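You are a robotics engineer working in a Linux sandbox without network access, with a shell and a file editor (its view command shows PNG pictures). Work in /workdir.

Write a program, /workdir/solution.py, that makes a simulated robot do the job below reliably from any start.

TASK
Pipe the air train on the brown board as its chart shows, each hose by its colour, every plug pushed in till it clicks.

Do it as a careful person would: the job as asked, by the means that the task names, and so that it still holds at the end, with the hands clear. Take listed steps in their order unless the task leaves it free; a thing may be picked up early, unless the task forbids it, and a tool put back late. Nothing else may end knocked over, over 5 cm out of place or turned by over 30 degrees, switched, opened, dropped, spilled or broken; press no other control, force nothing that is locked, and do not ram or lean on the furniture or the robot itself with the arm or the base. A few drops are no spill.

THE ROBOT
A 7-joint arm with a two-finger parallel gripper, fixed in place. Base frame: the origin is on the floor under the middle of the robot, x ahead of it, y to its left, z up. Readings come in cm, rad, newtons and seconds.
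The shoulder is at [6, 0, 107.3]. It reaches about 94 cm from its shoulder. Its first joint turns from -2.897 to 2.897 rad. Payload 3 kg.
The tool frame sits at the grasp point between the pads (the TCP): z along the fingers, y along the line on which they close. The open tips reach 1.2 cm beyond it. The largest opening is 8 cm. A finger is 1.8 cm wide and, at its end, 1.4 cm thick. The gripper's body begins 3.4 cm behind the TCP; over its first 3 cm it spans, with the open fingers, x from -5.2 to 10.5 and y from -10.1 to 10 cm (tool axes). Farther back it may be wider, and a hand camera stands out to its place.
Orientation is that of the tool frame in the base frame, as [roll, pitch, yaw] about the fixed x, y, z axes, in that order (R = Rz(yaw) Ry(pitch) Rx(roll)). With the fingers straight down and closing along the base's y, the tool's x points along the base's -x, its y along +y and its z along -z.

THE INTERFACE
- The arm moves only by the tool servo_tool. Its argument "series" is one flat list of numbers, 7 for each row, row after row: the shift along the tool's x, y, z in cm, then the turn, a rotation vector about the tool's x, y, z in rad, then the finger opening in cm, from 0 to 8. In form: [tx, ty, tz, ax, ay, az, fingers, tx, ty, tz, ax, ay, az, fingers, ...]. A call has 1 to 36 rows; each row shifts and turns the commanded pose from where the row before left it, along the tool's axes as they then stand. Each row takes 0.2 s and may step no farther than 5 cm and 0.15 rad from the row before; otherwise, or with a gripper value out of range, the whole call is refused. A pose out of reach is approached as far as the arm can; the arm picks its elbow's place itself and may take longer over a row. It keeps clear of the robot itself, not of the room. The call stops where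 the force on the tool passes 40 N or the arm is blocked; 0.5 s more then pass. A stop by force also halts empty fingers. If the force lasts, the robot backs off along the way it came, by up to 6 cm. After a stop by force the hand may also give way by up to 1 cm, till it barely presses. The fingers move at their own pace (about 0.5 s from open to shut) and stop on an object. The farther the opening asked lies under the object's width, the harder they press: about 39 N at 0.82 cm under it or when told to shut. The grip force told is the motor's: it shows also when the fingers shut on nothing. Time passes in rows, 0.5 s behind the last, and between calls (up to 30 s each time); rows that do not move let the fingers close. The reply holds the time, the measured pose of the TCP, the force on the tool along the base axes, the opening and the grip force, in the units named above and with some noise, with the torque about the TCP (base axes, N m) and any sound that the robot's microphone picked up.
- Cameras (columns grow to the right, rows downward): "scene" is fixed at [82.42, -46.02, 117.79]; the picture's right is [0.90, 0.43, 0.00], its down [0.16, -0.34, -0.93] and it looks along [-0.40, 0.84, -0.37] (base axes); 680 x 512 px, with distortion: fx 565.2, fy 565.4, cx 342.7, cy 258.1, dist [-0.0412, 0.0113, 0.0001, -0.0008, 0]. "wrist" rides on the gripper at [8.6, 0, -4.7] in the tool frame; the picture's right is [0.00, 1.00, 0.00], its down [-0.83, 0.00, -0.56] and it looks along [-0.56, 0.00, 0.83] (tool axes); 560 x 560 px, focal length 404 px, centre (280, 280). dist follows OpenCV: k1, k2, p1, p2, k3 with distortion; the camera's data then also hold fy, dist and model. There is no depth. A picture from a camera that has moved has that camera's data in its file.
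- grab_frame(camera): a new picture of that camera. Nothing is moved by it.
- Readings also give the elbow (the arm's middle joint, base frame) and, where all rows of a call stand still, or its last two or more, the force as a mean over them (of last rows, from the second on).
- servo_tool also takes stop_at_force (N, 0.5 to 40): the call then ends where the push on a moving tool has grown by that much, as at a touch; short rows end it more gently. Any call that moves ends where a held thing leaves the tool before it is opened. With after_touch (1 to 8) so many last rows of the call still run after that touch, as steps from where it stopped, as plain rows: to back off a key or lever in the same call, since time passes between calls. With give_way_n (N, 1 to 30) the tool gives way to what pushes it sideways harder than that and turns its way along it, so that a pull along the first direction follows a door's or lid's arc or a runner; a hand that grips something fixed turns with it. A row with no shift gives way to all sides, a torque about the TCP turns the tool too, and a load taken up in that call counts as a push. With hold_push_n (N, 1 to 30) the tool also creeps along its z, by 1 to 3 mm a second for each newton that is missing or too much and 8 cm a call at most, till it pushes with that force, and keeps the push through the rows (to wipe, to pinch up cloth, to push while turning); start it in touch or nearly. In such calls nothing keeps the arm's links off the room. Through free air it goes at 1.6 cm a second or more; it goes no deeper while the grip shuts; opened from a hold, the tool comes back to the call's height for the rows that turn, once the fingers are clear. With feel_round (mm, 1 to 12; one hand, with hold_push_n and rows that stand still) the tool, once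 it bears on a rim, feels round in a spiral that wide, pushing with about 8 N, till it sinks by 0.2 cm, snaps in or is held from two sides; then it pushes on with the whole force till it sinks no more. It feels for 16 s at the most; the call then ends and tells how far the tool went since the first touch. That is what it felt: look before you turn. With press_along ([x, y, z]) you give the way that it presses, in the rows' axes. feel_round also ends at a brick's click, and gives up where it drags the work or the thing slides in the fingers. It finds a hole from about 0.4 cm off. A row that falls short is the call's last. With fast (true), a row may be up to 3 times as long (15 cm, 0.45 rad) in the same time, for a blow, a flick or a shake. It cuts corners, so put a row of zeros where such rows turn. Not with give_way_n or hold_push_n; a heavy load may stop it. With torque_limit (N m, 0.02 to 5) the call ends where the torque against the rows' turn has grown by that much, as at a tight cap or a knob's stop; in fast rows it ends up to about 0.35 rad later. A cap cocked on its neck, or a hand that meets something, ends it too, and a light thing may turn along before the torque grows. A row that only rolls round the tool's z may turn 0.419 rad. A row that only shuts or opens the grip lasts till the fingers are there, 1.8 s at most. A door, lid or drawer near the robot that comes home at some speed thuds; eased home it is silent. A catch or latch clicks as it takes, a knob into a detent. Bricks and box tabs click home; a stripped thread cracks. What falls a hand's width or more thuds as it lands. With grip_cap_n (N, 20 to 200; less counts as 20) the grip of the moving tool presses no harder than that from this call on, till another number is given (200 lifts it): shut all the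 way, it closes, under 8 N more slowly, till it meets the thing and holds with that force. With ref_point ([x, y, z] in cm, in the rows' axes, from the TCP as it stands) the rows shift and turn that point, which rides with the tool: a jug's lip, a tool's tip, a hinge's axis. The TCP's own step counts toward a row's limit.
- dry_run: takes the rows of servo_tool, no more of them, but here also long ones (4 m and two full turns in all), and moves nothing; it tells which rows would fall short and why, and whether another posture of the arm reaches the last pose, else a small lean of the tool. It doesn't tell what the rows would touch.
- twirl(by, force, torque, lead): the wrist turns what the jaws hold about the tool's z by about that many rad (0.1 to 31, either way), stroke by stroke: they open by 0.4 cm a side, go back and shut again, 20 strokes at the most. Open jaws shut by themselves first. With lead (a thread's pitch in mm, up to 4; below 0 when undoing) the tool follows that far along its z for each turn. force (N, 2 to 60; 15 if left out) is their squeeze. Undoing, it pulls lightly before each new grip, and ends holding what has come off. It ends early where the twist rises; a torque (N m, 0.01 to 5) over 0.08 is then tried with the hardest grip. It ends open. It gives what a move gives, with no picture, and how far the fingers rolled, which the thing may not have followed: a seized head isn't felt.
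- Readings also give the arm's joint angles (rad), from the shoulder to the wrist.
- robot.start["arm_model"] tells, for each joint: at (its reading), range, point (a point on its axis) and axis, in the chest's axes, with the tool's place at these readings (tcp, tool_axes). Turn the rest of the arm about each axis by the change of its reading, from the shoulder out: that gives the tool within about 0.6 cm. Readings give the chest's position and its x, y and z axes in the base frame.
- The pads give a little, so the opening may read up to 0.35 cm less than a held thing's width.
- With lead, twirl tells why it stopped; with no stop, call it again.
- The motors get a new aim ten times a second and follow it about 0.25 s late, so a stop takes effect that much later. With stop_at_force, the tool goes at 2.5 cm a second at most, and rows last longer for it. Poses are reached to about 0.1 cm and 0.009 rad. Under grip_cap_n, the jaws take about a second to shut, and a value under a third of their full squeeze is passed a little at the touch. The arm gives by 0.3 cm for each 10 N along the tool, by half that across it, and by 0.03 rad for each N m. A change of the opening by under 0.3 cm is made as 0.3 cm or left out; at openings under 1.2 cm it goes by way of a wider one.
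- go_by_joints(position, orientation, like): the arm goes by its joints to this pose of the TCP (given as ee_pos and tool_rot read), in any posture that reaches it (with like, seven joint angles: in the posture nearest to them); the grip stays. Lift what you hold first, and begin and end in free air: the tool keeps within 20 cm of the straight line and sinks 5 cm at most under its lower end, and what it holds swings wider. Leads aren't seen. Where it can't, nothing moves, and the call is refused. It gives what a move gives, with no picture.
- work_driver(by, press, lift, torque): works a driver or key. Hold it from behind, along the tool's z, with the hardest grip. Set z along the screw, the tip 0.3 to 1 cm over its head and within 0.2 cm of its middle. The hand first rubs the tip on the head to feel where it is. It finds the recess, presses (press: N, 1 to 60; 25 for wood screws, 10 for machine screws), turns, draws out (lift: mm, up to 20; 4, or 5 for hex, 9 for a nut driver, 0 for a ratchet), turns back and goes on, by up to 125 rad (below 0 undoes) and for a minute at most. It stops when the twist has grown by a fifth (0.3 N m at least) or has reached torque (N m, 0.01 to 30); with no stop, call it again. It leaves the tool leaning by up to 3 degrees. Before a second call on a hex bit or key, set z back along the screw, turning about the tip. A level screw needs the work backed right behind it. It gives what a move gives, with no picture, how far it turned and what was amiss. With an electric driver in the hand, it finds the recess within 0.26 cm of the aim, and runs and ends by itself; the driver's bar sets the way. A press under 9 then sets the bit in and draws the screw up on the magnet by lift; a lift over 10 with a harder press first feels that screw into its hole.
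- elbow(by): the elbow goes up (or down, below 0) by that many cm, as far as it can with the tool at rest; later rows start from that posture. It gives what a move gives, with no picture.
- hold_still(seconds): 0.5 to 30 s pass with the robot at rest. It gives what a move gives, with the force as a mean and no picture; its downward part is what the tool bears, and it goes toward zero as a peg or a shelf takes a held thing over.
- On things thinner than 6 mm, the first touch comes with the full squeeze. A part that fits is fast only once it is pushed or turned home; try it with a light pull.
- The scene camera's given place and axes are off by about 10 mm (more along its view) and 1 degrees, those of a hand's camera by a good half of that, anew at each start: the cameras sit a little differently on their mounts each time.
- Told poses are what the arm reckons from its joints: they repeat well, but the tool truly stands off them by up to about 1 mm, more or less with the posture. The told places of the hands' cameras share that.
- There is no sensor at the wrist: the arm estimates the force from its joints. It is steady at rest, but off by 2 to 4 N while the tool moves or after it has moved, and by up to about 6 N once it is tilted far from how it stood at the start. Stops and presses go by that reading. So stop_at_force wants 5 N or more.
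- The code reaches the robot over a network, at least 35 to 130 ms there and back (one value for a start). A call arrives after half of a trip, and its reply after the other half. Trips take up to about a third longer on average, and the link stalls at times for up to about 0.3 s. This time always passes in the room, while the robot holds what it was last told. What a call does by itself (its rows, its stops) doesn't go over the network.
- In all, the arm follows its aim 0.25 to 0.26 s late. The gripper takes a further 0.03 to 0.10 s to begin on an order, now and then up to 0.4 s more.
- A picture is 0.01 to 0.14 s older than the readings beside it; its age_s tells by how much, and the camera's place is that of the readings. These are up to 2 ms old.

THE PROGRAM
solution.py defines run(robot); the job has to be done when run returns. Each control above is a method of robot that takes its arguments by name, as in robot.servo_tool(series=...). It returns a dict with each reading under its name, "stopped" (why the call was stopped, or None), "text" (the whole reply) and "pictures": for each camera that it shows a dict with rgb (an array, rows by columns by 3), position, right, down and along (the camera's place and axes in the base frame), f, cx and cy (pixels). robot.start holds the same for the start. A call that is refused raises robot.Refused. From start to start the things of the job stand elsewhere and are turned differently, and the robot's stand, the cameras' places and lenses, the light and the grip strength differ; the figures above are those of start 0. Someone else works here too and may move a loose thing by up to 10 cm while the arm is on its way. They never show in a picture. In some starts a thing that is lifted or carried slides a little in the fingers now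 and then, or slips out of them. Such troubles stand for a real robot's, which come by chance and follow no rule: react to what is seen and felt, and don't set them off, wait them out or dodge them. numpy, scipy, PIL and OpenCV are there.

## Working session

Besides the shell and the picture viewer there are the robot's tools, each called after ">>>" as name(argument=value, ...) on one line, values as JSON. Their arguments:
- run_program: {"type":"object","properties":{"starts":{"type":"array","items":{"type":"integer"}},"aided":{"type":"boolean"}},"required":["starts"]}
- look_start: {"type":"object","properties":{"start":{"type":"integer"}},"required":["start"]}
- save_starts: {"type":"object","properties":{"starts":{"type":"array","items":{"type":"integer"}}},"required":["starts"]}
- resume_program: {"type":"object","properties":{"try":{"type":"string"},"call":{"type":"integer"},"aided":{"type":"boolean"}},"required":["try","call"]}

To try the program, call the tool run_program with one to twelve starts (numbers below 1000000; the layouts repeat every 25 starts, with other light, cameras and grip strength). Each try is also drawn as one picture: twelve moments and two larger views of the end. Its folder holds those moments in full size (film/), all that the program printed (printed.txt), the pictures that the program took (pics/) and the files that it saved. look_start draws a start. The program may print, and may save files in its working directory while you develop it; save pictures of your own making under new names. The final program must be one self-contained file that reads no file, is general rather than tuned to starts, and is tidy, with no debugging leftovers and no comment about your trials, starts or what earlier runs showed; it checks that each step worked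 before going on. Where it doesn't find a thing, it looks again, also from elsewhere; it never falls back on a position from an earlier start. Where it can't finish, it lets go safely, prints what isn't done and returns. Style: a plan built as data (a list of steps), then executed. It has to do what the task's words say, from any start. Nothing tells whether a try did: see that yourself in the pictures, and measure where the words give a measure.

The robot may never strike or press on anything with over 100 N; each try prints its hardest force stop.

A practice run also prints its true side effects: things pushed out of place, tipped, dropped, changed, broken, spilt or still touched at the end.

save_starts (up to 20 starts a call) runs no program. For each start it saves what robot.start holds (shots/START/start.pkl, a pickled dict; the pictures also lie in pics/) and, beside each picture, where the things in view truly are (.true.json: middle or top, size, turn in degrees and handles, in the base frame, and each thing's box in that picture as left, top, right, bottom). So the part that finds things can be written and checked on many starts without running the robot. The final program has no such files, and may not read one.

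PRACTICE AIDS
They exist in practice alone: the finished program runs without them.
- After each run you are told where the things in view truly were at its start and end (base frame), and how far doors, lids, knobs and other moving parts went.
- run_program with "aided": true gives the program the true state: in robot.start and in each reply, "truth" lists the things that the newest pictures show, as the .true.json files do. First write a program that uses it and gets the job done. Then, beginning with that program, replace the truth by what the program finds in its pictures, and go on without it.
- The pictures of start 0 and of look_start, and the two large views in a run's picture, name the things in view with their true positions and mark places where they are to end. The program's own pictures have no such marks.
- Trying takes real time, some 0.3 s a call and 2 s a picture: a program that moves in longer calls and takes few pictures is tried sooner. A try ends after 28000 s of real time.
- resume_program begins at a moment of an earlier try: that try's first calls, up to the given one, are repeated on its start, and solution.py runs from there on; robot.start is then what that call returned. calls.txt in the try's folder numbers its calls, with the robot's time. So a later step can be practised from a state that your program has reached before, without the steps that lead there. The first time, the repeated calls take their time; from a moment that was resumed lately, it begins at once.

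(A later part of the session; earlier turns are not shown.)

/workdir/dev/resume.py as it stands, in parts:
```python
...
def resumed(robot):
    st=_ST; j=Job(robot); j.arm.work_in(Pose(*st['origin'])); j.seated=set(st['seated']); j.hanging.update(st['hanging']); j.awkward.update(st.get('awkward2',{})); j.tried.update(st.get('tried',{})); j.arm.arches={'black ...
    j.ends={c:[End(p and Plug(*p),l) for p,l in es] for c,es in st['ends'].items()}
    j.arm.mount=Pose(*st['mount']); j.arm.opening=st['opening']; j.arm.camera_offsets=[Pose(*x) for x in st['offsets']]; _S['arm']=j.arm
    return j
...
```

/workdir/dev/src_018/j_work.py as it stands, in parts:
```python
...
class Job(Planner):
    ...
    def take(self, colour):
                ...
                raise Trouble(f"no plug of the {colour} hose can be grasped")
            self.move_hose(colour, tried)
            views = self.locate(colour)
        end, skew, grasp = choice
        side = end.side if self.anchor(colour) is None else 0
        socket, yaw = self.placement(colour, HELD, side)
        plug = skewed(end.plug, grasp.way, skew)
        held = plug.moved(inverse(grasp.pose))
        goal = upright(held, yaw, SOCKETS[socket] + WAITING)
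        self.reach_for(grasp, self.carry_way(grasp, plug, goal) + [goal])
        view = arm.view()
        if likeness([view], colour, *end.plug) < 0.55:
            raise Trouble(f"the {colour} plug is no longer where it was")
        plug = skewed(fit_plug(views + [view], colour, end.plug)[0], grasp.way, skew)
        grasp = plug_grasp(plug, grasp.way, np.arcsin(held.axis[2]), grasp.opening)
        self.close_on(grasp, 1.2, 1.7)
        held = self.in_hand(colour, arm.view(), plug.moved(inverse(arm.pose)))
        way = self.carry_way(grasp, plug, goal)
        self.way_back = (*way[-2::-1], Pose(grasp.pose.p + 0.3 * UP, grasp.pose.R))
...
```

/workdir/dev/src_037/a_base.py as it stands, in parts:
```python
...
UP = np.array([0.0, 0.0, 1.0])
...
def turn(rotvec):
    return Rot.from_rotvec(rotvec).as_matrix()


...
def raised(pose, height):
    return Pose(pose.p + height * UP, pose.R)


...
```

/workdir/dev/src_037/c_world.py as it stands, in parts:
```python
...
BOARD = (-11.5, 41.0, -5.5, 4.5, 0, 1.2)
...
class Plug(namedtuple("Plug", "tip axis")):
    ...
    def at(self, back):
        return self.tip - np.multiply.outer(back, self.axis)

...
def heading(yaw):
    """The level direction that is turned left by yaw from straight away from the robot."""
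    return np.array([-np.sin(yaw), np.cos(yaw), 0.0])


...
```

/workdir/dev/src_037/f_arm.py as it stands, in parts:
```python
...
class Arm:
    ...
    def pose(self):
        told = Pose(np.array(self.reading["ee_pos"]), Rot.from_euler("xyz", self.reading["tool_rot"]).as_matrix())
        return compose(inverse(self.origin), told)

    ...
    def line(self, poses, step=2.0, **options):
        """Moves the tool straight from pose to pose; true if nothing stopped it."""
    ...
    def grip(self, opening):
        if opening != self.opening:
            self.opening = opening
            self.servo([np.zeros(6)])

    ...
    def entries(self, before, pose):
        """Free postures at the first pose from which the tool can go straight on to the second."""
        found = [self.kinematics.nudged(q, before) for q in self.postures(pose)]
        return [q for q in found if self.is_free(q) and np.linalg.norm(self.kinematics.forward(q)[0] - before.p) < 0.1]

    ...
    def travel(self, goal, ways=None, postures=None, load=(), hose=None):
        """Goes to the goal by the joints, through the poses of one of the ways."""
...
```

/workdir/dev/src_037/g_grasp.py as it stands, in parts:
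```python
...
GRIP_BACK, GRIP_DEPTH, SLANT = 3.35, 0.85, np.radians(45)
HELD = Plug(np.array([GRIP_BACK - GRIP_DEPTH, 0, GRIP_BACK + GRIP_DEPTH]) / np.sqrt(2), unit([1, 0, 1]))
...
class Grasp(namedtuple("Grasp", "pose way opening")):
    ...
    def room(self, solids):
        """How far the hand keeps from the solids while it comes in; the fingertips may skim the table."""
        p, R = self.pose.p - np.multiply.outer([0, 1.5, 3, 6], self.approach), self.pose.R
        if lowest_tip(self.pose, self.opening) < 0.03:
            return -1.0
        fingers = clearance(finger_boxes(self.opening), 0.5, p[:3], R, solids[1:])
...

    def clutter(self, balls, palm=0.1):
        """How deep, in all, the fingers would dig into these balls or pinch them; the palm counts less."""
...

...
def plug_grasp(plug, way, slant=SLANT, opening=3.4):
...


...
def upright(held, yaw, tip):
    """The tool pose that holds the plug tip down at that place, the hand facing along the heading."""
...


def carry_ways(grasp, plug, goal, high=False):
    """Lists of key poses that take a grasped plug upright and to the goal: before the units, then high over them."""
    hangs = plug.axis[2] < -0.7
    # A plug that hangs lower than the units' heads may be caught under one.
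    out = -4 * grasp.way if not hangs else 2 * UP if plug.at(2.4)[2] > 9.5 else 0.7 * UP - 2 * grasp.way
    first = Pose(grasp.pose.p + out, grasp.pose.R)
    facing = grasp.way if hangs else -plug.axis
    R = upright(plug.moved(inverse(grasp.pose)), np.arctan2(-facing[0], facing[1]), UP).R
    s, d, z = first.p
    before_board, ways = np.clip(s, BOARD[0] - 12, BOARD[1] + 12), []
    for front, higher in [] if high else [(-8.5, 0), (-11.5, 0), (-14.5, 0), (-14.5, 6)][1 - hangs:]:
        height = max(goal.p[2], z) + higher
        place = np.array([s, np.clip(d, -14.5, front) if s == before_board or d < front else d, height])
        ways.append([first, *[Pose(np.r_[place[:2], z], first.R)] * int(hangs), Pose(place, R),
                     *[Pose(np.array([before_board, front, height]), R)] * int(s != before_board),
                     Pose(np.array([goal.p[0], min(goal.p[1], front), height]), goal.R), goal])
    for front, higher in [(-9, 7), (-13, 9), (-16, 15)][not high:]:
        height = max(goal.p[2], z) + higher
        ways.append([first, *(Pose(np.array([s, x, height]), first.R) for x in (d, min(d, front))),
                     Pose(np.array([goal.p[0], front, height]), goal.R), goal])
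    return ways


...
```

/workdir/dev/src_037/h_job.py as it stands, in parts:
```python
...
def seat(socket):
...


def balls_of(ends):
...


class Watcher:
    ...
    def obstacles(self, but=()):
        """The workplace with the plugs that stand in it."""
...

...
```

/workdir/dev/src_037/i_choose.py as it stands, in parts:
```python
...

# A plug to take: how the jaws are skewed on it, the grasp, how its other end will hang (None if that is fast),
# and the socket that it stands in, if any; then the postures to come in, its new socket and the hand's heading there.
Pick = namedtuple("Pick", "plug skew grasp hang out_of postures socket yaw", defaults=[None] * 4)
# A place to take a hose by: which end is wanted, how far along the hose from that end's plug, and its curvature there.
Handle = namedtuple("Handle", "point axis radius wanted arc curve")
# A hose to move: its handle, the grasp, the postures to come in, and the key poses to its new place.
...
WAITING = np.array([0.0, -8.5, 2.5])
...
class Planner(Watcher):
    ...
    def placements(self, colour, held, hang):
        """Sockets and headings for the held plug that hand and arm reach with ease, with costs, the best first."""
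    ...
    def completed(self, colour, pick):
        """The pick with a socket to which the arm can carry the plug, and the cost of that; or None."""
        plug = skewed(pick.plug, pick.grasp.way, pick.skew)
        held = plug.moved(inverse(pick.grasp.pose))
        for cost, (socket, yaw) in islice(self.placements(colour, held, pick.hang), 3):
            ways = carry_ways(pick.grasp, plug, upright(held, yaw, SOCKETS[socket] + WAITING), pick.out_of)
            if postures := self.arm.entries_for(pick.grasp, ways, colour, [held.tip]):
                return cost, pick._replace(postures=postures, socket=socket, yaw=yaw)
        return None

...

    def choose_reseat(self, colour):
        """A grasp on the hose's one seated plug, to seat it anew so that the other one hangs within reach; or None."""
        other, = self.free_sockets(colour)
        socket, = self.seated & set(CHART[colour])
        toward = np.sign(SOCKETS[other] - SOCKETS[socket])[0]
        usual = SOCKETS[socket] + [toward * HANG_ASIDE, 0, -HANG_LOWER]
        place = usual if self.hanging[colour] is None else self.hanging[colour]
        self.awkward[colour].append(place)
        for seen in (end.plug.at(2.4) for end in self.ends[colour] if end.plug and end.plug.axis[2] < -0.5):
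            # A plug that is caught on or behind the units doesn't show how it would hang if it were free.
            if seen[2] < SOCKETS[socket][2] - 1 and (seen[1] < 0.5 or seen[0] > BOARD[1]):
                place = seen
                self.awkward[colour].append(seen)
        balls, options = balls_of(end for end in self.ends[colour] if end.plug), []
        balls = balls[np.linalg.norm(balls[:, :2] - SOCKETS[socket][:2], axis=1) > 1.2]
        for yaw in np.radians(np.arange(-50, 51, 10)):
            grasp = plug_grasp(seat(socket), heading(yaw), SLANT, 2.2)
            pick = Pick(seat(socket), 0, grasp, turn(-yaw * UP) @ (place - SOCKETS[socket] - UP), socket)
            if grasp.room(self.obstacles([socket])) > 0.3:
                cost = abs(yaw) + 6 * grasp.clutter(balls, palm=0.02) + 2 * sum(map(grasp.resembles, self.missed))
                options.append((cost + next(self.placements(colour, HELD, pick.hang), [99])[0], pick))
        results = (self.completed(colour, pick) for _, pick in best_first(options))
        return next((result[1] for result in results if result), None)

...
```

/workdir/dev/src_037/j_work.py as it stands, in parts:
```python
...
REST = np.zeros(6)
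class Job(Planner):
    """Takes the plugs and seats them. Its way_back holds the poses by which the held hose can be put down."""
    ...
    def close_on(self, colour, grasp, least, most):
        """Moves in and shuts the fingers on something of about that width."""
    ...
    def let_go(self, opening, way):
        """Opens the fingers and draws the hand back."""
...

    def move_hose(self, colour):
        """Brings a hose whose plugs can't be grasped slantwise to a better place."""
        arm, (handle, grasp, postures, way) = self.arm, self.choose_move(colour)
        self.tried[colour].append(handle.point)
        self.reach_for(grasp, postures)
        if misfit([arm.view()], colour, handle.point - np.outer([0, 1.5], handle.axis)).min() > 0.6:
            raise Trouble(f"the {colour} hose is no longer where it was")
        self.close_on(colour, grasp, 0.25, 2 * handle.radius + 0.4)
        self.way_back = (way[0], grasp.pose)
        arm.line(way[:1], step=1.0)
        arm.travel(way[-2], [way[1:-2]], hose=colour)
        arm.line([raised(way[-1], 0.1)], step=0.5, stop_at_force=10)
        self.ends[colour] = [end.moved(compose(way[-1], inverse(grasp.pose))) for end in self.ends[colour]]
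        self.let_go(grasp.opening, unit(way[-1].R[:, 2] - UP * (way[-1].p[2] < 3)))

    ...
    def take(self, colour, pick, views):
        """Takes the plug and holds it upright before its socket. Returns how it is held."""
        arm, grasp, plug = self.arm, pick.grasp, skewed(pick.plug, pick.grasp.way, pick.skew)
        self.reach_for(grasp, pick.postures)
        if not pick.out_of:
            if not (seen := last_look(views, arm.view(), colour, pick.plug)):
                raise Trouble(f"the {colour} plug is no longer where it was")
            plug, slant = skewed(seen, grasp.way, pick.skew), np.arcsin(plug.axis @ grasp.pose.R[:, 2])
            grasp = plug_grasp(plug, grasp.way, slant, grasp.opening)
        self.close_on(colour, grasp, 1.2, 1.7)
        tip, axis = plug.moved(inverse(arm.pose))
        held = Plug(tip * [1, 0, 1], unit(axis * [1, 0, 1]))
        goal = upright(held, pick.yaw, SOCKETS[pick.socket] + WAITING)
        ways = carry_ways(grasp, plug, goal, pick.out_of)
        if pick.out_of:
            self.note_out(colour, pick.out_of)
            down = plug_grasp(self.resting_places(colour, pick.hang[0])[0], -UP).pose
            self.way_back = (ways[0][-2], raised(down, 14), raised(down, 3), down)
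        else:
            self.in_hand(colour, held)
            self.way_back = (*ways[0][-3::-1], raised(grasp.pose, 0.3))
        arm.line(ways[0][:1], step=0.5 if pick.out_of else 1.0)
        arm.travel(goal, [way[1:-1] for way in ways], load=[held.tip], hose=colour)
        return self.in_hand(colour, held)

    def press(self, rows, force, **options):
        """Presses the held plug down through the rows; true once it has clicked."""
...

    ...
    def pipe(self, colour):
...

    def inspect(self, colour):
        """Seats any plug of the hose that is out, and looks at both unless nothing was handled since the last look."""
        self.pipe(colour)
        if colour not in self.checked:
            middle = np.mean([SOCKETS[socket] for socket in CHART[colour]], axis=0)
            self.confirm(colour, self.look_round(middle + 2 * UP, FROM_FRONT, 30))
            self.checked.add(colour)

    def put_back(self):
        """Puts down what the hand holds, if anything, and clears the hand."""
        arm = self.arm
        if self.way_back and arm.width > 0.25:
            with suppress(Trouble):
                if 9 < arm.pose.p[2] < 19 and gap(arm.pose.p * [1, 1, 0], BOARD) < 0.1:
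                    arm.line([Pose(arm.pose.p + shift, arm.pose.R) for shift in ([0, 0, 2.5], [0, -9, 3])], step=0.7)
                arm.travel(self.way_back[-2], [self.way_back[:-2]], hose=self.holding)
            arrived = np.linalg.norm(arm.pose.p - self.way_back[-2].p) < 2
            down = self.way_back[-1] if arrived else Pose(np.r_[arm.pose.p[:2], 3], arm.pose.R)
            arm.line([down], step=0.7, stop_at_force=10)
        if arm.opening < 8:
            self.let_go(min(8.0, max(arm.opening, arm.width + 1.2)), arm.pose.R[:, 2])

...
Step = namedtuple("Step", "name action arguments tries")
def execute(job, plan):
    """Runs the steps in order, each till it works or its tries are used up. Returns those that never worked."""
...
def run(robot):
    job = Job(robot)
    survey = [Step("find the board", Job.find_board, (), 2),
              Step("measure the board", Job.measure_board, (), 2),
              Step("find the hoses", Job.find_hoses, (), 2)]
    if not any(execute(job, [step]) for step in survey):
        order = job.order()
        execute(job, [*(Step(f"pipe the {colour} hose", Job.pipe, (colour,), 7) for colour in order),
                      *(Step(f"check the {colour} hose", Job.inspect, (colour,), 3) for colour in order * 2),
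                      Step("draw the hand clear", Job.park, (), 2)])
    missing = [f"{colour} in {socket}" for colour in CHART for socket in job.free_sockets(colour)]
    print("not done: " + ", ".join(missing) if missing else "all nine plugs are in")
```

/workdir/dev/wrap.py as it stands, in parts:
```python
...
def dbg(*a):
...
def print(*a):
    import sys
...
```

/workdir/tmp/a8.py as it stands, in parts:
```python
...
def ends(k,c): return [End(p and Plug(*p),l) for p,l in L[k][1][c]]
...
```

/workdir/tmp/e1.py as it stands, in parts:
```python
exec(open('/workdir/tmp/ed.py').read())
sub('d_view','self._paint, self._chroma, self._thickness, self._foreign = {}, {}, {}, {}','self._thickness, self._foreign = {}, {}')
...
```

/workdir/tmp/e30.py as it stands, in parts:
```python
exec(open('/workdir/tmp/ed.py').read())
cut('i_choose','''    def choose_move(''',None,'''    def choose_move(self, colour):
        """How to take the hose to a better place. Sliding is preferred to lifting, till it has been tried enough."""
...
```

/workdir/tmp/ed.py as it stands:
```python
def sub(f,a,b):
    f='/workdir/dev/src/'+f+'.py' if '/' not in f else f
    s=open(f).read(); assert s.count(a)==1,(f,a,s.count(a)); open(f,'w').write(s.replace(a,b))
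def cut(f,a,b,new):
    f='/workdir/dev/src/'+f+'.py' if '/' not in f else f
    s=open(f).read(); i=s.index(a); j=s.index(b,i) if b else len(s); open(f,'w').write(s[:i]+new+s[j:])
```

View /workdir/tmp/m.png

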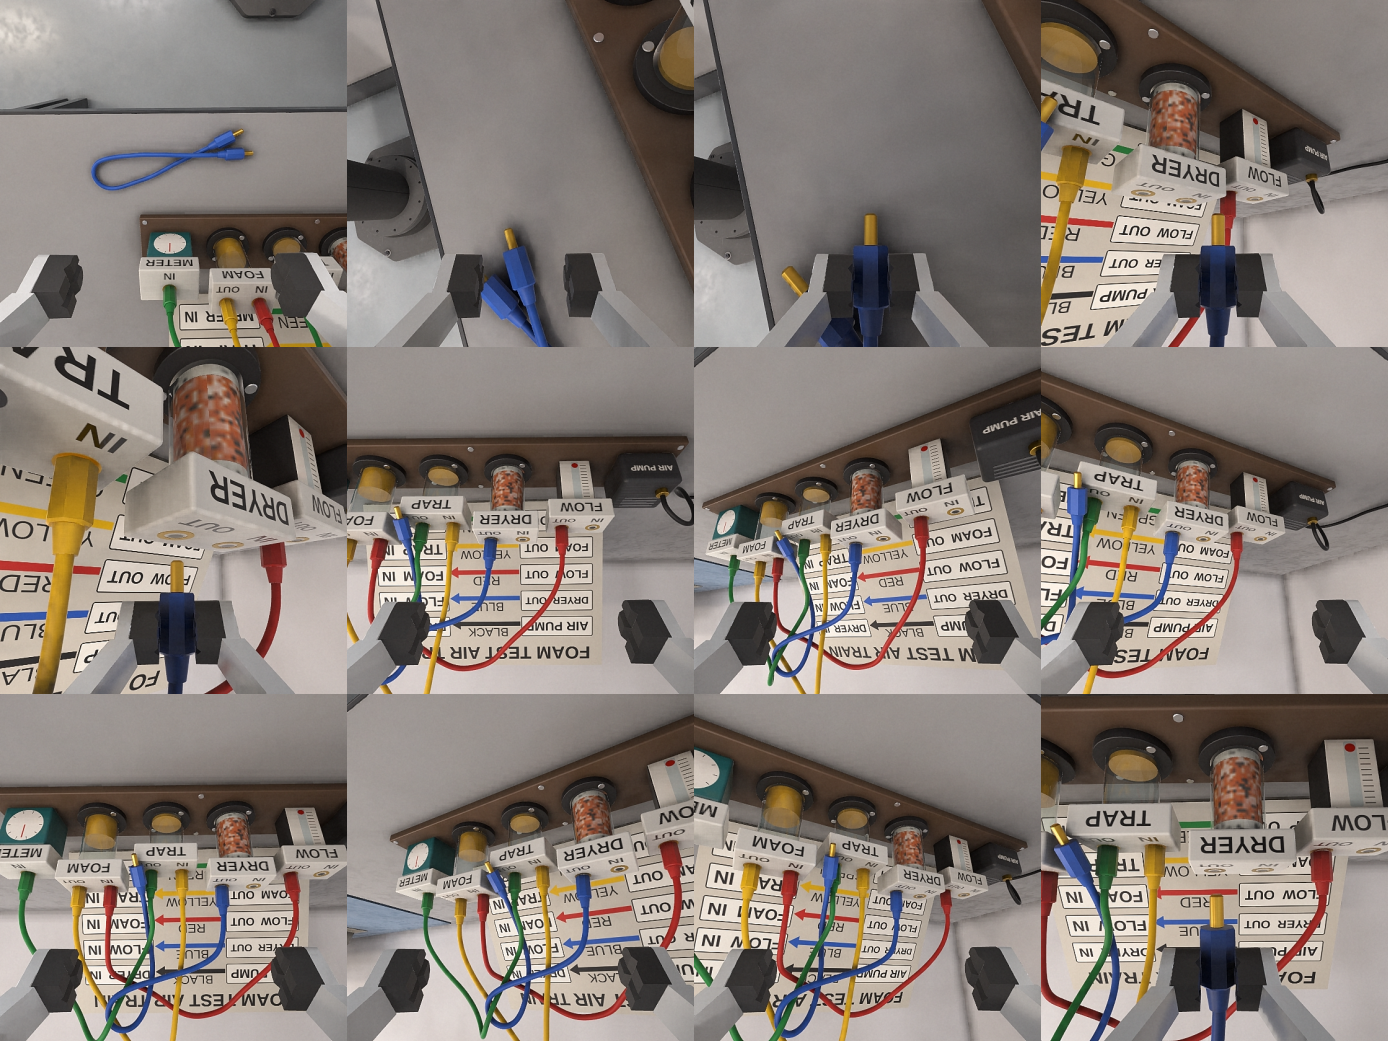

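```bash
cd /workdir; for f in runs/028*/dbg.txt runs/03[0257]*/dbg.txt; do grep -q RESEAT $f || continue; echo "== $f"; grep -v refused $f | awk '/RESEAT/{print substr($0,1,190); w=1; next} w&&/thud|40 N/{print "      "substr($0,1,80)} w&&/located/{print "      "substr($0,1,150); w=0}' | sed 's/array//g; s/np.False_//; s/  */ /g' | head -14; done
```

```text
== runs/028_start25/dbg.txt
[ 379 #284 v55] RESEAT [41.65 0. 6.1 ] ('METER IN', ([-0.5 , 0.87, 0. ]), ([ 4.64, -2.68, -4. ]), 'METER IN', '0', ([40.94, -2.68, 6.1 ])) 1s
 [ 425 #318 v60] located green [57, 58, 59] (([42.3, 1.1, 3.2], [-0.27, -0.15, -0.95]), 38, ) err [0.2]
== runs/028_start35/dbg.txt
[ 182 #126 v27] RESEAT [30.09 -3.02 5.42] ('FOAM IN', ([0., 1., 0.]), ([ 4.29, -3.02, -6.68]), 'FOAM IN', '-40', ([27.67, -4.9 , 5.42])) 2s
 [ 252 #172 v32] located red [29, 30, 31] (([27.6, -5.1, 5.3], [-0.02, 0.22, -0.98]), 14, ) err [0.3]
[ 481 #334 v62] RESEAT [34.86 0. 8.1 ] ('FOAM OUT', ([-0.77, 0.64, 0. ]), ([ 3.38, -4.03, -4. ]), 'FOAM OUT', '0', ([32.98, -4.03, 8.1 ])) 3s
 [ 533 #370 v67] located yellow [64, 65, 66] (([32.4, 2.6, 10.1], [-0.12, -0.27, -0.96]), 18, ) err [0.3]
[ 533 #370 v67] RESEAT [32.98 -4.03 8.1 ] ('FOAM OUT', ([-0.64, 0.77, 0. ]), ([ 0. , -5.26, -4. ]), 'FOAM OUT', '0', ([29.6 , -5.26, 8.1 ])) 3s
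 [ 588 #407 v72] located yellow [69, 70, 71] (([36.1, 2.1, 10.3], [-0.03, 0.07, -1.0]), 38, ) err [0.2]
[1016 #711 v121] RESEAT [20. 0. 4.6] ('FOAM IN', ([0.5 , 0.87, 0. ]), ([-5.02, -2.9 , -7.5 ]), 'FOAM IN', '0', ([20.78, -2.9 , 4.6 ])) 1s
 [1096 #769 v132] located red [129, 130, 131] (([3.9, -0.1, 10.6], [0.01, -0.05, -1.0]), 38, ) err [0.2]
== runs/028_start36/dbg.txt
[ 166 #121 v27] RESEAT [30.51 -3.46 6.96] ('FOAM IN', ([0.17, 0.98, 0. ]), ([ 5.24, -2.59, -5.14]), 'FOAM IN', '-40', ([28.7 , -5.08, 6.96])) 3s
 [ 231 #163 v32] located red [29, 30, 31] (([28.5, -5.1, 3.9], [-0.07, 0.24, -0.97]), 18, ) err [0.2]
[ 356 #251 v46] RESEAT [26.92 -3.88 8.49] ('FOAM OUT', ([-0.17, 0.98, 0. ]), ([-3.31, -3.35, -3.61]), 'FOAM OUT', '50', ([29.43, -4.71, 8.49])) 3s
 [ 407 #288 v51] located yellow [48, 49, 50] (([28.6, -3.9, 8.5], [-0.02, 0.31, -0.95]), 15, ) err [0.0]
[ 407 #288 v51] RESEAT [28.63 -3.93 8.52] ('FOAM OUT', ([-0.77, 0.64, 0. ]), ([-3.64, -1.78, -3.58]), 'FOAM OUT', '0', ([25.96, -1.78, 8.52])) 3s
 [ 464 #326 v56] located yellow [53, 54, 55] (([26.3, -3.9, 8.4], [0.21, 0.15, -0.97]), 38, ) err [0.1]
[ 464 #326 v56] RESEAT [26.31 -3.86 8.35] ('FOAM OUT', ([0., 1., 0.]), ([-3.29, -3.86, -3.75]), 'FOAM OUT', '50', ([29.78, -5.07, 8.35])) 2s
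 [ 517 #365 v61] located yellow [58, 59, 60] (([28.7, -3.8, 8.6], [-0.02, 0.31, -0.95]), 14, ) err [0.1]
[ 517 #365 v61] RESEAT [28.73 -3.81 8.56] ('FOAM OUT', ([-0.77, 0.64, 0. ]), ([-3.48, -1.78, -3.54]), 'FOAM OUT', '0', ([26.12, -1.78, 8.56])) 3s
 [ 578 #406 v66] located yellow [63, 64, 65] (([25.9, -3.7, 8.0], [0.17, 0.19, -0.97]), 16, ) err [0.1]
[ 578 #406 v66] RESEAT [25.9 -3.74 8. ] ('FOAM OUT', ([-0.17, 0.98, 0. ]), ([-4.29, -3.04, -4.1 ]), 'FOAM OUT', '50', ([28.49, -5.14, 8. ])) 3s
 [ 631 #444 v71] located yellow [68, 69, 70] (([28.2, -3.9, 8.5], [0.01, 0.29, -0.96]), 14, ) err [0.1]
[ 631 #444 v71] RESEAT [28.16 -3.89 8.53] ('FOAM OUT', ([-0.5 , 0.87, 0. ]), ([-3.19, -2.65, -3.57]), 'FOAM OUT', '50', ([29.04, -4.11, 8.53])) 2s
 [ 683 #482 v76] located yellow [73, 74, 75] (([29.8, -4.0, 8.7], [-0.09, 0.27, -0.96]), 14, ) err [0.2]
== runs/028_start39/dbg.txt
[ 419 #307 v59] RESEAT [30.71 -3.04 3.56] ('METER IN', ([-0.17, 0.98, 0. ]), ([-6.03, -2.02, -6.54]), 'METER IN', '40', ([32.43, -5.05, 3.56])) 1s
 [ 471 #347 v64] located green [61, 62, 63] (([33.0, -5.4, 3.6], [0.11, 0.23, -0.97]), 15, ) err [0.2]
== runs/028_start56/dbg.txt
[ 420 #305 v59] RESEAT [31.32 -3.32 4.86] ('METER IN', ([-0.34, 0.94, 0. ]), ([-5.82, -1.42, -5.24]), 'METER IN', '50', ([32.97, -4.97, 4.86])) 1s
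 [ 479 #349 v67] located green [64, 65, 66] (([35.0, -6.1, 3.2], [0.13, 0.18, -0.97]), 17, ) err [0.3]
== runs/030_start104/dbg.txt
[ 475 #331 v63] RESEAT [31.24 -3.46 3.53] ('METER IN', ([-0.17, 0.98, 0. ]), ([-5.58, -2.53, -6.57]), 'METER IN', '40', ([33.09, -5.22, 3.53])) 1s
 [ 526 #366 v68] located green [65, 66, 67] (([32.1, -3.6, 3.6], [0.18, 0.11, -0.98]), 38, ) err [0.1]
== runs/030_start110/dbg.txt
[ 170 #123 v27] RESEAT [30.44 -3.1 5.36] ('FOAM IN', ([-0.34, 0.94, 0. ]), ([ 3.3 , -4.5 , -6.74]), 'FOAM IN', '-40', ([26.02, -5.57, 5.36])) 2s
 [ 231 #163 v32] located red [29, 30, 31] (([25.9, -5.2, 4.8], [0.08, 0.22, -0.97]), 15, ) err [0.4] truth [[26.1, -5.6, 5.0], [25.8, -0.0, 12
== runs/030_start111/dbg.txt
[ 182 #124 v27] RESEAT [30.46 -2.86 5.15] ('FOAM IN', ([0., 1., 0.]), ([ 4.66, -2.86, -6.95]), 'FOAM IN', '-40', ([28.06, -4.98, 5.15])) 3s
 [ 257 #173 v32] located red [29, 30, 31] (([28.4, -6.2, 2.3], [-0.02, 0.13, -0.99]), 17, ) err [0.5] truth [[28.4, -6.0, 2.7], [25.8, 0.1, 12
== runs/030_start114/dbg.txt
[ 456 #313 v59] RESEAT [31.49 -3.52 3.57] ('METER IN', ([-0.17, 0.98, 0. ]), ([-5.35, -2.63, -6.53]), 'METER IN', '40', ([33.33, -5.17, 3.57])) 1s
 [ 514 #354 v64] located green [61, 62, 63] (([33.1, -5.7, 3.5], [0.1, 0.23, -0.97]), 14, ) err [0.2]
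== runs/032_start21/dbg.txt
[ 273 #203 v41] RESEAT [24.39 -3.23 6.69] ('FOAM OUT', ([0., 1., 0.]), ([-5.21, -3.23, -5.41]), 'FOAM OUT', '50', ([27.94, -5.9 , 6.69])) 2s
 [ 325 #240 v46] located yellow [43, 44, 45] (([28.2, -5.7, 1.9], [-0.04, 0.21, -0.98]), 19, ) err [1.2] truth [[29.6, -0.1, 12.1], [29.1, -6.
[ 325 #240 v46] RESEAT [28.2 -5.73 1.9 ] ('FOAM OUT', ([0., 1., 0.]), ([ -1.4 , -5.73, -10.2 ]), 'FOAM OUT', '30', ([30.81, -5.78, 1.9 ])) 2s
 [ 374 #274 v51] located yellow [48, 49, 50] (([29.6, -4.8, 2.1], [0.11, 0.24, -0.97]), 15, ) err [1.9] truth [[29.6, -0.1, 12.1], [30.6, -6.4
[ 374 #274 v51] RESEAT [29.65 -4.82 2.1 ] ('FOAM OUT', ([-0.17, 0.98, 0. ]), ([ -0.79, -4.75, -10. ]), 'FOAM OUT', '30', ([30.94, -4.63, 2.1 ])) 2s
 [ 403 #293 v54] located yellow [51, 52, 53] (([30.1, -5.4, 2.1], [0.07, 0.29, -0.96]), 25, ) err [1.2] truth [[29.6, -0.1, 12.1], [30.8, -6.4
[ 403 #293 v54] RESEAT [30.07 -5.4 2.15] ('FOAM OUT', ([-0.5 , 0.87, 0. ]), ([-2.29, -4.91, -9.95]), 'FOAM OUT', '0', ([27.31, -4.91, 2.15])) 2s
 [ 450 #326 v59] located yellow [56, 57, 58] (([27.2, -6.7, 2.3], [0.22, 0.12, -0.97]), 14, ) err [0.3]
== runs/032_start24/dbg.txt
[ 182 #129 v31] RESEAT [28.85 -3.95 6.67] ('FOAM IN', ([0.17, 0.98, 0. ]), ([ 3.69, -3.36, -5.43]), 'FOAM IN', '-50', ([26.25, -4.97, 6.67])) 1s
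 [ 246 #174 v36] located red [33, 34, 35] (([26.9, -4.9, 5.4], [0.01, 0.28, -0.96]), 15, ) err [0.2]
[ 778 #539 v117] RESEAT [25.06 -3.1 3.63] ('TRAP OUT', ([0.17, 0.98, 0. ]), ([ 4.53, -2.35, -6.47]), 'TRAP OUT', '-50', ([22.76, -4.79, 3.63])) 1s
 [ 840 #581 v122] located green [119, 120, 121] (([21.7, -4.9, 3.6], [0.02, 0.21, -0.98]), 14, ) err [0.1]
== runs/035_start22/dbg.txt
[ 156 #112 v27] RESEAT [30.62 -3.05 5.27] ('FOAM IN', ([-0.77, 0.64, 0. ]), ([ 0.76, -5.65, -6.83]), 'FOAM IN', '-10', ([25.72, -5.7 , 5.27])) 3s
 [ 188 #132 v30] located red [27, 28, 29] (([30.2, -3.1, 5.1], [-0.2, 0.11, -0.97]), 38, ) err [0.2]
[ 188 #132 v30] RESEAT [30.24 -3.11 5.12] ('FOAM IN', ([-0.5 , 0.87, 0. ]), ([ 2.29, -4.91, -6.98]), 'FOAM IN', '-20', ([26.55, -5.37, 5.12])) 2s
 [ 259 #176 v35] located red [32, 33, 34] (([28.1, -5.1, 4.8], [-0.01, 0.23, -0.97]), 17, ) err [0.1]
== runs/035_start46/dbg.txt
[ 552 #398 v73] RESEAT [ 6.96 -2.58 6.31] ('DRYER OUT', ([-0.17, 0.98, 0. ]), ([-5.81, -1.6 , -5.79]), 'DRYER OUT', '50', ([ 9.2 , -5.11, 6.31])) 2s
 [ 614 #436 v78] located blue [75, 76, 77] (([9.5, -5.5, 3.6], [0.12, 0.29, -0.95]), 38, ) err [0.1]
[ 692 #490 v86] RESEAT [ 8.93 -5.2 3.52] ('DRYER OUT', ([0.34, 0.94, 0. ]), ([-1.48, -6.07, -8.58]), 'DRYER OUT', '10', ([11.83, -6.23, 3.52])) 1s
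 [ 767 #543 v94] ! go_by_joints ['heard: thud'] [1.8, -2.3, -0.3] w 7.96
 [ 779 #552 v97] located blue [94, 95, 96] (([16.8, -9.9, 2.3], [0.32, 0.25, -0.91]), 38, ) err [0.1]
== runs/037_start206/dbg.txt
[ 708 #415 v87] RESEAT [30.99 -3.38 4.57] ('METER IN', ([-0.17, 0.98, 0. ]), ([-5.81, -2.41, -5.53]), 'METER IN', '50', ([33.64, -5.7 , 4.57])) 1s
 [ 782 #460 v95] located green [92, 93, 94] (([36.0, -6.4, 2.9], [-0.01, 0.27, -0.96]), 18, ) err [0.2]
== runs/037_start210/dbg.txt
[ 180 #128 v27] RESEAT [30.51 -3.39 6.78] ('FOAM IN', ([0.17, 0.98, 0. ]), ([ 5.22, -2.52, -5.32]), 'FOAM IN', '-40', ([28.72, -5.01, 6.78])) 4s
 [ 243 #163 v32] located red [29, 30, 31] (([28.5, -5.2, 3.8], [-0.06, 0.22, -0.97]), 37, ) err [0.1]
== runs/037_start212/dbg.txt
[ 486 #314 v59] RESEAT [10.23 -1.99 6.95] ('DRYER OUT', ([0.77, 0.64, 0. ]), ([ 0.13, -2.94, -5.15]), 'DRYER OUT', '10', ([12.96, -2.89, 6.95])) 3s
 [ 560 #353 v64] located blue [61, 62, 63] (([13.9, 3.3, 10.5], [-0.0, 0.44, -0.9]), 15, ) err [0.2]
[ 560 #353 v64] RESEAT [12.96 -2.89 6.95] ('DRYER OUT', ([0., 1., 0.]), ([ 0.56, -2.89, -5.15]), 'FLOW IN', '0', ([ 0.56, -2.89, 5.45])) 2s
 [ 657 #400 v70] located blue [67, 68, 69] (([3.7, -3.5, 4.9], [-0.16, 0.15, -0.98]), 38, ) err [0.2]
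== runs/037_start214/dbg.txt
[ 342 #203 v41] RESEAT [24.61 -3.44 6.92] ('FOAM OUT', ([0., 1., 0.]), ([-4.99, -3.44, -5.18]), 'FOAM OUT', '40', ([27.38, -5.64, 6.92])) 2s
 [ 426 #250 v46] located yellow [43, 44, 45] (([27.5, -5.8, 3.5], [0.1, 0.28, -0.95]), 38, ) err [0.1]
[ 642 #363 v64] RESEAT [30.95 -2.96 3.61] ('METER IN', ([-0.17, 0.98, 0. ]), ([-5.79, -1.99, -6.49]), 'METER IN', '50', ([33.38, -5.37, 3.61])) 1s
 [ 711 #406 v69] located green [66, 67, 68] (([33.9, -5.9, 3.6], [0.1, 0.23, -0.97]), 18, ) err [0.1]
== runs/037_start217/dbg.txt
[ 252 #159 v31] RESEAT [20.23 -5.12 4.53] ('FOAM IN', ([0.5 , 0.87, 0. ]), ([-2.26, -7.22, -7.57]), 'FOAM IN', '20', ([25.75, -7.57, 4.53])) 3s
 [ 332 #201 v35] ! go_by_joints ['heard: thud'] [-2.2, 1.2, 2.5] w 7.99
 [ 362 #219 v39] ! go_by_joints ['heard: thud'] [0.0, -1.0, -1.1] w 7.99
 [ 450 #266 v51] located red [48, 49, 50] (([30.9, -15.8, 2.8], [-0.44, 0.22, -0.87]), 38, ) err [0.8] truth [[25.8, -0.1, 12.2], [31.2, -16.2
== runs/037_start219/dbg.txt
[ 557 #330 v63] RESEAT [42.34 0.01 3.88] ('METER IN', ([-0.34, 0.94, 0. ]), ([ 5.68, -2.05, -6.22]), 'METER IN', '0', ([41.98, -2.05, 3.88])) 1s
 [ 609 #361 v68] located green [65, 66, 67] (([42.3, -1.6, 3.7], [-0.24, 0.04, -0.97]), 38, ) err [0.1]
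[ 609 #361 v68] RESEAT [42.27 -1.64 3.69] ('METER IN', ([-0.77, 0.64, 0. ]), ([ 2.58, -5.63, -6.41]), 'METER IN', '0', ([38.88, -5.63, 3.69])) 1s
 [ 665 #393 v73] located green [70, 71, 72] (([38.8, -5.8, 3.7], [-0.12, 0.21, -0.97]), 17, ) err [0.2]
[ 917 #526 v94] RESEAT [ 8.74 -2.47 7.93] ('DRYER OUT', ([0.77, 0.64, 0. ]), ([-0.46, -4.39, -4.17]), 'DRYER OUT', '0', ([11.94, -4.39, 7.93])) 2s
 [1002 #573 v102] located blue [99, 100, 101] (([22.8, -1.7, 10.5], [0.34, -0.51, -0.79]), 38, ) err [0.2]
[1002 #573 v102] RESEAT [11.94 -4.39 7.93] ('DRYER OUT', ([0.17, 0.98, 0. ]), ([ 0.31, -4.4 , -4.17]), 'FLOW IN', '0', ([ 0.31, -4.4 , 6.43])) 1s
 [1171 #669 v122] located blue [119, 120, 121] (None, 64, None) err [] truth [[0.1, -0.1, 10.5], [23.0, 0.1, 10.2]]
[1171 #669 v122] RESEAT [ 0.31 -4.4 6.43] ('FLOW IN', ([0., 1., 0.]), ([ 0.31, -4.4 , -4.17]), 'FLOW IN', '0', ([ 0.31, -4.4 , 6.43])) 1s
 [1330 #762 v142] located blue [139, 140, 141] (None, 61, None) err [] truth [[0.1, -0.1, 10.5], [23.0, 0.1, 10.2]]
[1330 #762 v142] RESEAT [ 0.31 -4.4 6.43] ('FLOW IN', ([0., 1., 0.]), ([ 0.31, -4.4 , -4.17]), 'DRYER OUT', '0', ([12.71, -4.4 , 7.93])) 1s
 [1491 #855 v162] located blue [159, 160, 161] (None, 54, None) err [] truth [[12.5, -0.1, 12.0], [19.5, 7.1, 2.8]]
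[1491 #855 v162] RESEAT [12.71 -4.4 7.93] ('DRYER OUT', ([0.64, 0.77, 0. ]), ([ 3.06, -3.17, -4.17]), 'FLOW IN', '0', ([ 3.06, -3.17, 6.43])) 1s
 [1641 #942 v179] located blue [176, 177, 178] (([25.3, 1.3, 14.1], [0.91, 0.41, -0.08]), 38, [8.5, -5.9]) err [0.1]
```

```bash
cd /workdir; grep -B3 -A2 "40 N" runs/037_start215/dbg.txt | cut -c1-250; grep -l "40 N" runs/028*/dbg.txt runs/03*/dbg.txt; for f in $(grep -l "40 N" runs/028*/dbg.txt runs/03[025]*/dbg.txt); do echo == $f; grep -v refused $f | grep -B1 "40 N" | cut -c1-200; done; cat dev/src/b_kin.py
```

```text
[ 264 #169 v38]  pick [ 25.73 -15.15   0.72] way [ 0.02 -0.01 -1.  ] skew 0 slant 45 2.4 room 1.3 hose 0.64 FOAM OUT 50 [-5.71  0.   -5.06] 2s
[ 312 #192 v40]    other posture [ 0.03 -0.    0.2   2.44  1.17  0.81 -2.14] [-0.32  0.    0.55  2.44  1.17  0.81 -2.13]
[ 336 #205 v42]   into FOAM OUT depths [0.5  1.11 1.55] off [ 0.12 -0.21]
[ 336 #206 v42]    ! servo_tool [] stopped in row 2: the force on the tool passed its limit at 40 N (the readings are from after the stop); the c [0.7, -0.1, 0.8] w 2.09
[ 337 #206 v42] >> yellow plug clicked into FOAM OUT
[ 356 #220 v45] located yellow [42, 43, 44] (([24.8, -3.4, 5.9], [0.19, 0.17, -0.97]), 38, np.False_) err [0.1]
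runs/028_start36/dbg.txt
runs/028_start37/dbg.txt
runs/037_start215/dbg.txt
runs/037_start217/dbg.txt
== runs/028_start36/dbg.txt
[ 958 #677 v107]  pick [35.03 -5.88  3.75] way [-0.36  0.93  0.08] skew -16 slant 49 3.4 room 0.5 hose 0.24 TRAP OUT 0  0s
[ 968 #684 v108]    ! servo_tool [] stopped in row 3: the force on the tool passed its limit at 40 N (the readings are from after the stop); the c [1.4, -1.3, 4.3] w 3.46
== runs/028_start37/dbg.txt
[ 512 #363 v73]    held change [0. 0. 0.] th 40.1>40.1 (54.5) sharp 23 w 1.4
[ 515 #366 v73]    ! go_by_joints ['heard: pop'] the force on the tool passed its limit at 40 N (the readings are from after the stop); the commanded pose is n [-1.9, 3.6, -3.4] w 1.36
[ 516 #366 v73] >> pipe the blue hose: a move ended early (the force on the tool passed its limit at 40 N (the readings are from after the stop); the commanded pose is now the measured one)
[ 516 #367 v73]    ! servo_tool [] stopped in row 7: the force on the tool passed its limit at 40 N (the readings are from after the stop); the c [4.0, 4.0, -8.3] w 0.53


# ---------------------------------------------------------------- the arm's kinematics

class Kinematics:
    """Postures and joint paths from the arm model that the robot tells."""

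    def __init__(self, start, origin):
        model = start["arm_model"]
        chest = compose(inverse(origin), Pose(np.array(start["chest position"]), np.array(start["chest axes"]).T))
        self.rest = np.array(model["at"])
        self.low, self.high = np.array(model["range"]).T
        # Farther than this, the elbow would come to the mast behind the robot, or the hand to the forearm.
        self.high[0], self.low[1], self.low[5] = 2.45, -0.75, -0.3
        self.points = np.array(model["point"]) @ chest.R.T + chest.p
        self.axes = unit(model["axis"]) @ chest.R.T
        self.tcp = chest.R @ np.array(model["tcp"]) + chest.p
        self.tool = Rot.from_matrix(chest.R @ np.array(model["tool_axes"]).T).as_matrix()
        self.skew = np.array([np.cross(np.eye(3), a) for a in self.axes])
        self.shoulder, self.chest = self.points[0], chest

    def forward(self, Q):
        """For each posture: the tool's place and axes, and each joint's point and axis."""
        d = (np.atleast_2d(Q) - self.rest)[..., None, None]
        E = np.eye(3) + np.sin(d) * self.skew + (1 - np.cos(d)) * (self.skew @ self.skew)
        R, t = np.eye(3)[None], np.zeros(3)
        P, A = np.empty((2, len(E), 7, 3))
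        for i in range(7):
            P[:, i], A[:, i] = R @ self.points[i] + t, R @ self.axes[i]
            R = R @ E[:, i]
            t = P[:, i] - R @ self.points[i]
        return R @ self.tcp + t, R @ self.tool, P, A

    def margin(self, Q):
        return np.minimum(Q - self.low, self.high - Q).min(-1)

    def may_reach(self, pose, spare=0.0):
        """A quick test of whether the wrist's middle can come within the stretched arm's length."""
        flange = pose.p - 20.7 * pose.R[:, 2] - self.shoulder
        along = flange @ pose.R[:, 2]
        return np.hypot(along, np.sqrt(flange @ flange - along ** 2) - 8.8) < 71.0 - spare

    def fold(self, P, A):
        """How far the forearm keeps from the upper arm, and how that changes with the joints."""
        forearm, upper_arm = P[:, 5] + 3.8 * A[:, 5] - 15.7 * A[:, 4], P[:, 1] + 2.6 * A[:, 1] + 18.5 * A[:, 2]
        slope = (np.cross(A, forearm[:, None] - P) * unit(forearm - upper_arm)[:, None]).sum(2)
        return np.linalg.norm(forearm - upper_arm, axis=1) - 18.5, slope * [0, 0, 1, 1, 1, 0, 0]

    def _miss(self, Q, p, R):
        """How far the tool is off the poses (cm, rad) and the arm folded too tightly; and the slopes of these."""
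        p1, R1, P, A = self.forward(Q)
        room, slope = self.fold(P, A)
        error = np.c_[p1 - p, Rot.from_matrix(R1 @ np.swapaxes(R, -1, -2)).as_rotvec(), np.minimum(room - 1, 0)]
        slopes = np.concatenate([np.cross(A, p1[:, None] - P), A, (slope * (room < 1)[:, None])[..., None]], 2)
        return error, slopes.transpose(0, 2, 1)

    def _strain(self, Q):
        """How far each joint stands in the zone near its stops, signed."""
        return np.maximum(Q - self.high + 0.45, 0) + np.minimum(Q - self.low - 0.45, 0)

    def postures(self, pose):
        """Different postures that reach the pose, the freest first."""
        bearing = np.arctan2(*((pose.p - self.shoulder) @ self.chest.R)[1::-1])
        seeds = [[bearing - side, 0.3 + 0.5 * side ** 2, side, 2.2, wrist, 0.9, roll]
                 for side in (0, 0.6, -0.6, 1.2, -1.2) for wrist in (0, -2, 2) for roll in (-2.6, -0.8, 1.2)]
        Q = np.clip(seeds, self.low + 0.1, self.high - 0.1)
        weight = np.array([1, 1, 1, 30, 30, 30, 1.0])
        for k in range(45):
            error, J = self._miss(Q, pose.p, pose.R)
            error, J, strain = error * weight, J * weight[:, None], self._strain(Q)
            ease = (4.0 if k < 38 else 0.0) * (strain != 0)
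            H = J.transpose(0, 2, 1) @ J + np.eye(7) * (ease + 1.0)[:, None]
            step = -np.linalg.solve(H, (np.einsum("nij,ni->nj", J, error) + ease * strain)[..., None])[..., 0]
            step /= np.maximum(1, np.abs(step).max(1, keepdims=True) / 0.4)
            Q = np.clip(Q + step, self.low + 0.06, self.high - 0.06)
        Q = Q[np.linalg.norm(self._miss(Q, pose.p, pose.R)[0] * weight, axis=1) < 0.1]
        found = []
        for q in Q[np.argsort((self._strain(Q) ** 2).sum(1))]:
            if all(np.abs(q - other).max() > 0.45 for other in found):
                found.append(q)
        return found

    def nudged(self, q, pose):
        """The posture that q becomes if the tool goes straight to a pose nearby."""
        return self.follow([pose], q, q, True)[0][0]

    def follow(self, poses, first, last, steady):
        """A smooth joint path between two postures that keeps to the poses as well as it can.

        Unless steady, the tool may turn freely on the way. Returns the path and its cost.
        """
        n = len(poses)
        p, R = np.array([x.p for x in poses]), np.array([x.R for x in poses])
        Q = first + (last - first) * np.linspace(1 / n, 1, n)[:, None]
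        weight = np.tile(np.repeat([1.0, 10.0, 4.0] if steady else [0.7, 1.0, 4.0], [3, 3, 1]), (n, 1))
        weight[-1, :6] = np.repeat([20, 200], 3)
        ease, smooth, tie = 6.0, 12.0, 100.0
        for _ in range(30):
            error, J = self._miss(Q, p, R)
            error, J, strain = error * weight, J * weight[..., None], self._strain(Q)
            steps = np.diff(np.vstack([first, Q]), axis=0)
            slope = np.einsum("nij,ni->nj", J, error) + ease * strain + smooth * steps
            slope[:-1] -= smooth * steps[1:]
            slope[-1] += tie * (Q[-1] - last)
            stuck = ((Q <= self.low + 0.06) & (slope > 0)) | ((Q >= self.high - 0.06) & (slope < 0))
            H = J.transpose(0, 2, 1) @ J + np.eye(7) * (ease * (strain != 0) + 2 * smooth + 1e6 * stuck)[:, None]
            H[-1] += np.eye(7) * (tie - smooth)
            band = np.zeros((8, 7 * n))
            for k in range(7):
                band[k].reshape(n, 7)[:, :7 - k] = np.diagonal(H, -k, 1, 2)
            band[7, :-7] = -smooth
            step = -solveh_banded(band[:7 * n], slope.ravel(), lower=True).reshape(n, 7)
            Q = np.clip(Q + step / max(1, np.abs(step).max() / 0.3), self.low + 0.06, self.high - 0.06)
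        error = self._miss(Q, p, R)[0] * weight
        steps = np.diff(np.vstack([first, Q]), axis=0)
        strain = (self._strain(Q) ** 2).sum(1)
        return Q, (error ** 2).sum() + ease * (strain.sum() + 24 * strain[-1]) + smooth * (steps ** 2).sum()
```

```bash
cd /workdir; cat > tmp/e2.py <<'EOF'
exec(open('/workdir/tmp/ed.py').read())
# grasps on a standing plug, shared by reseating and pressing again
sub('i_choose','''    def choose_reseat(self, colour):''','''    def standing_grasps(self, socket):
        """Grasps with room for the hand on the plug that stands in the socket, by the hand's heading."""
        grasps = {yaw: plug_grasp(seat(socket), heading(yaw), SLANT, 2.2) for yaw in np.radians(np.arange(-50, 51, 10))}
        return {yaw: grasp for yaw, grasp in grasps.items() if grasp.room(self.obstacles([socket])) > 0.3}

    def choose_reseat(self, colour):''')
cut('i_choose','        place = usual if self.hanging','        results = (self.completed','''        place, caught = usual if self.hanging[colour] is None else self.hanging[colour], True
        self.awkward[colour].append(place)
        for seen in (end.plug.at(2.4) for end in self.ends[colour] if end.plug and end.plug.axis[2] < -0.5):
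            # A plug that is caught on or behind the units doesn't show how it would hang if it were free.
            if seen[2] < SOCKETS[socket][2] - 1 and (seen[1] < 0.5 or seen[0] > BOARD[1]):
                place, caught = seen, False
                self.awkward[colour].append(seen)
        balls, options = balls_of(end for end in self.ends[colour] if end.plug), []
        balls = balls[np.linalg.norm(balls[:, :2] - SOCKETS[socket][:2], axis=1) > 1.2]
        for yaw, grasp in self.standing_grasps(socket).items():
            hang = turn(-yaw * UP) @ (place - SOCKETS[socket] - UP)
            cost = abs(yaw) + 6 * grasp.clutter(balls, palm=0.02) + 2 * sum(map(grasp.resembles, self.missed))
            # A hose that arches toward the hand would come to lie on it.
            cost += 1.5 * max(0.0, 3.5 - abs(hang[0])) + next(self.placements(colour, HELD, hang), [99])[0]
            options.append((cost, Pick(seat(socket), 0, grasp, hang, socket, caught)))
''')
cut('i_choose','# A plug to take:','# A place to take','''# A plug to take: how the jaws are skewed on it, the grasp, how its other end will hang (None if that is fast),
# the socket that it stands in, if any, and whether its other end is caught somewhere;
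# then the postures to come in, its new socket and the hand's heading there.
Pick = namedtuple("Pick", "plug skew grasp hang out_of caught postures socket yaw", defaults=[None] * 5)
''')
sub('i_choose','''            ways = carry_ways(pick.grasp, plug, upright(held, yaw, SOCKETS[socket] + WAITING), pick.out_of)
''','''            goal = upright(held, yaw, SOCKETS[socket] + WAITING)
            ways = carry_ways(pick.grasp, plug, goal, pick.out_of, pick.caught)
''')
sub('j_work','carry_ways(grasp, plug, goal, pick.out_of)','carry_ways(grasp, plug, goal, pick.out_of, pick.caught)')
sub('g_grasp','''def carry_ways(grasp, plug, goal, high=False):
    """Lists of key poses that take a grasped plug upright and to the goal: before the units, then high over them."""''','''def carry_ways(grasp, plug, goal, high, caught):
    """Lists of key poses that take a grasped plug upright and to the goal: before the units, then high over them.

    If the hose is caught, the first ways rise far enough to draw it free.
    """''')
sub('g_grasp','''goal.R), goal])
    return ways
''','''goal.R), goal])
    return [[*way[:3], raised(way[2], 20), raised(way[3], 20), *way[3:]] for way in ways if caught] + ways
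''')
sub('j_work','arm.line([raised(way[-1], 0.1)], step=0.5, stop_at_force=10)','arm.line([raised(way[-1], 0.1)], step=0.2, stop_at_force=10)')
sub('j_work','arm.line([down], step=0.7, stop_at_force=10)','arm.line([down], step=0.2, stop_at_force=10)')
sub('j_work','''    def inspect(self, colour):''','''    def press_again(self, colour, socket):
        """Pushes a seated plug home once more: a tug on its hose can unlatch it by too little to see."""
        if socket not in self.seated:
            return
        for yaw, grasp in sorted(self.standing_grasps(socket).items(), key=lambda option: abs(option[0])):
            if postures := self.arm.entries(grasp.before, grasp.pose):
                self.arm.grip(grasp.opening)
                self.arm.travel(grasp.before, postures=postures)
                self.close_on(colour, grasp, 1.2, 1.7)
                self.arm.sounds = ""
                if self.press([REST] * 6, 24):
                    print(f"{colour} plug clicked again in {socket}")
                return self.let_go(2.1, heading(yaw) - 0.4 * UP)

    def inspect(self, colour):''')
sub('j_work','''                      *(Step(f"check the {colour} hose", Job.inspect, (colour,), 3) for colour in order * 2),
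''','''                      *(Step(f"press on the plug in {socket}", Job.press_again, (colour, socket), 2)
                        for socket in SOCKETS for colour in CHART if socket in CHART[colour]),
                      *(Step(f"check the {colour} hose", Job.inspect, (colour,), 3) for colour in order * 2),
''')
EOF
python tmp/e2.py; cat > tmp/x_press.py <<'EOF'
def run(robot):
    job=resumed(robot); job.pipe('black')
    o=job.arm.order
    def order(c,**k):
        o(c,**k)
        if c=='servo_tool': dbg('     ',len(k['series'])//7,{a:b for a,b in k.items() if a in('hold_push_n','stop_at_force')},job.arm.pose.p,job.arm.reading['force'],job.arm.width,job.arm.reading['stopped'])
    job.arm.order=order
    execute(job,[*(Step(f"press on the plug in {socket}", Job.press_again, (colour, socket), 2) for socket in SOCKETS for colour in CHART if socket in CHART[colour]),*(Step(f"check the {c} hose",Job.inspect,(c,),3) for c in CHART),Step("park",Job.park,(),2)])
EOF
grep "located black" runs/037_start217/dbg.txt | cut -c1-100
```

```text
[1214 #672 v120] located black [117, 118, 119] (([-27.9, -8.3, 0.8], [0.05, -1.0, 0.01]), 38, [8.5, 
```

```bash
cd /workdir; python dev/resume.py 037_start217 117 tmp/x_press.py; python -m py_compile solution.py
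```

```text
resume try 037_start217 call 658 colour black
```

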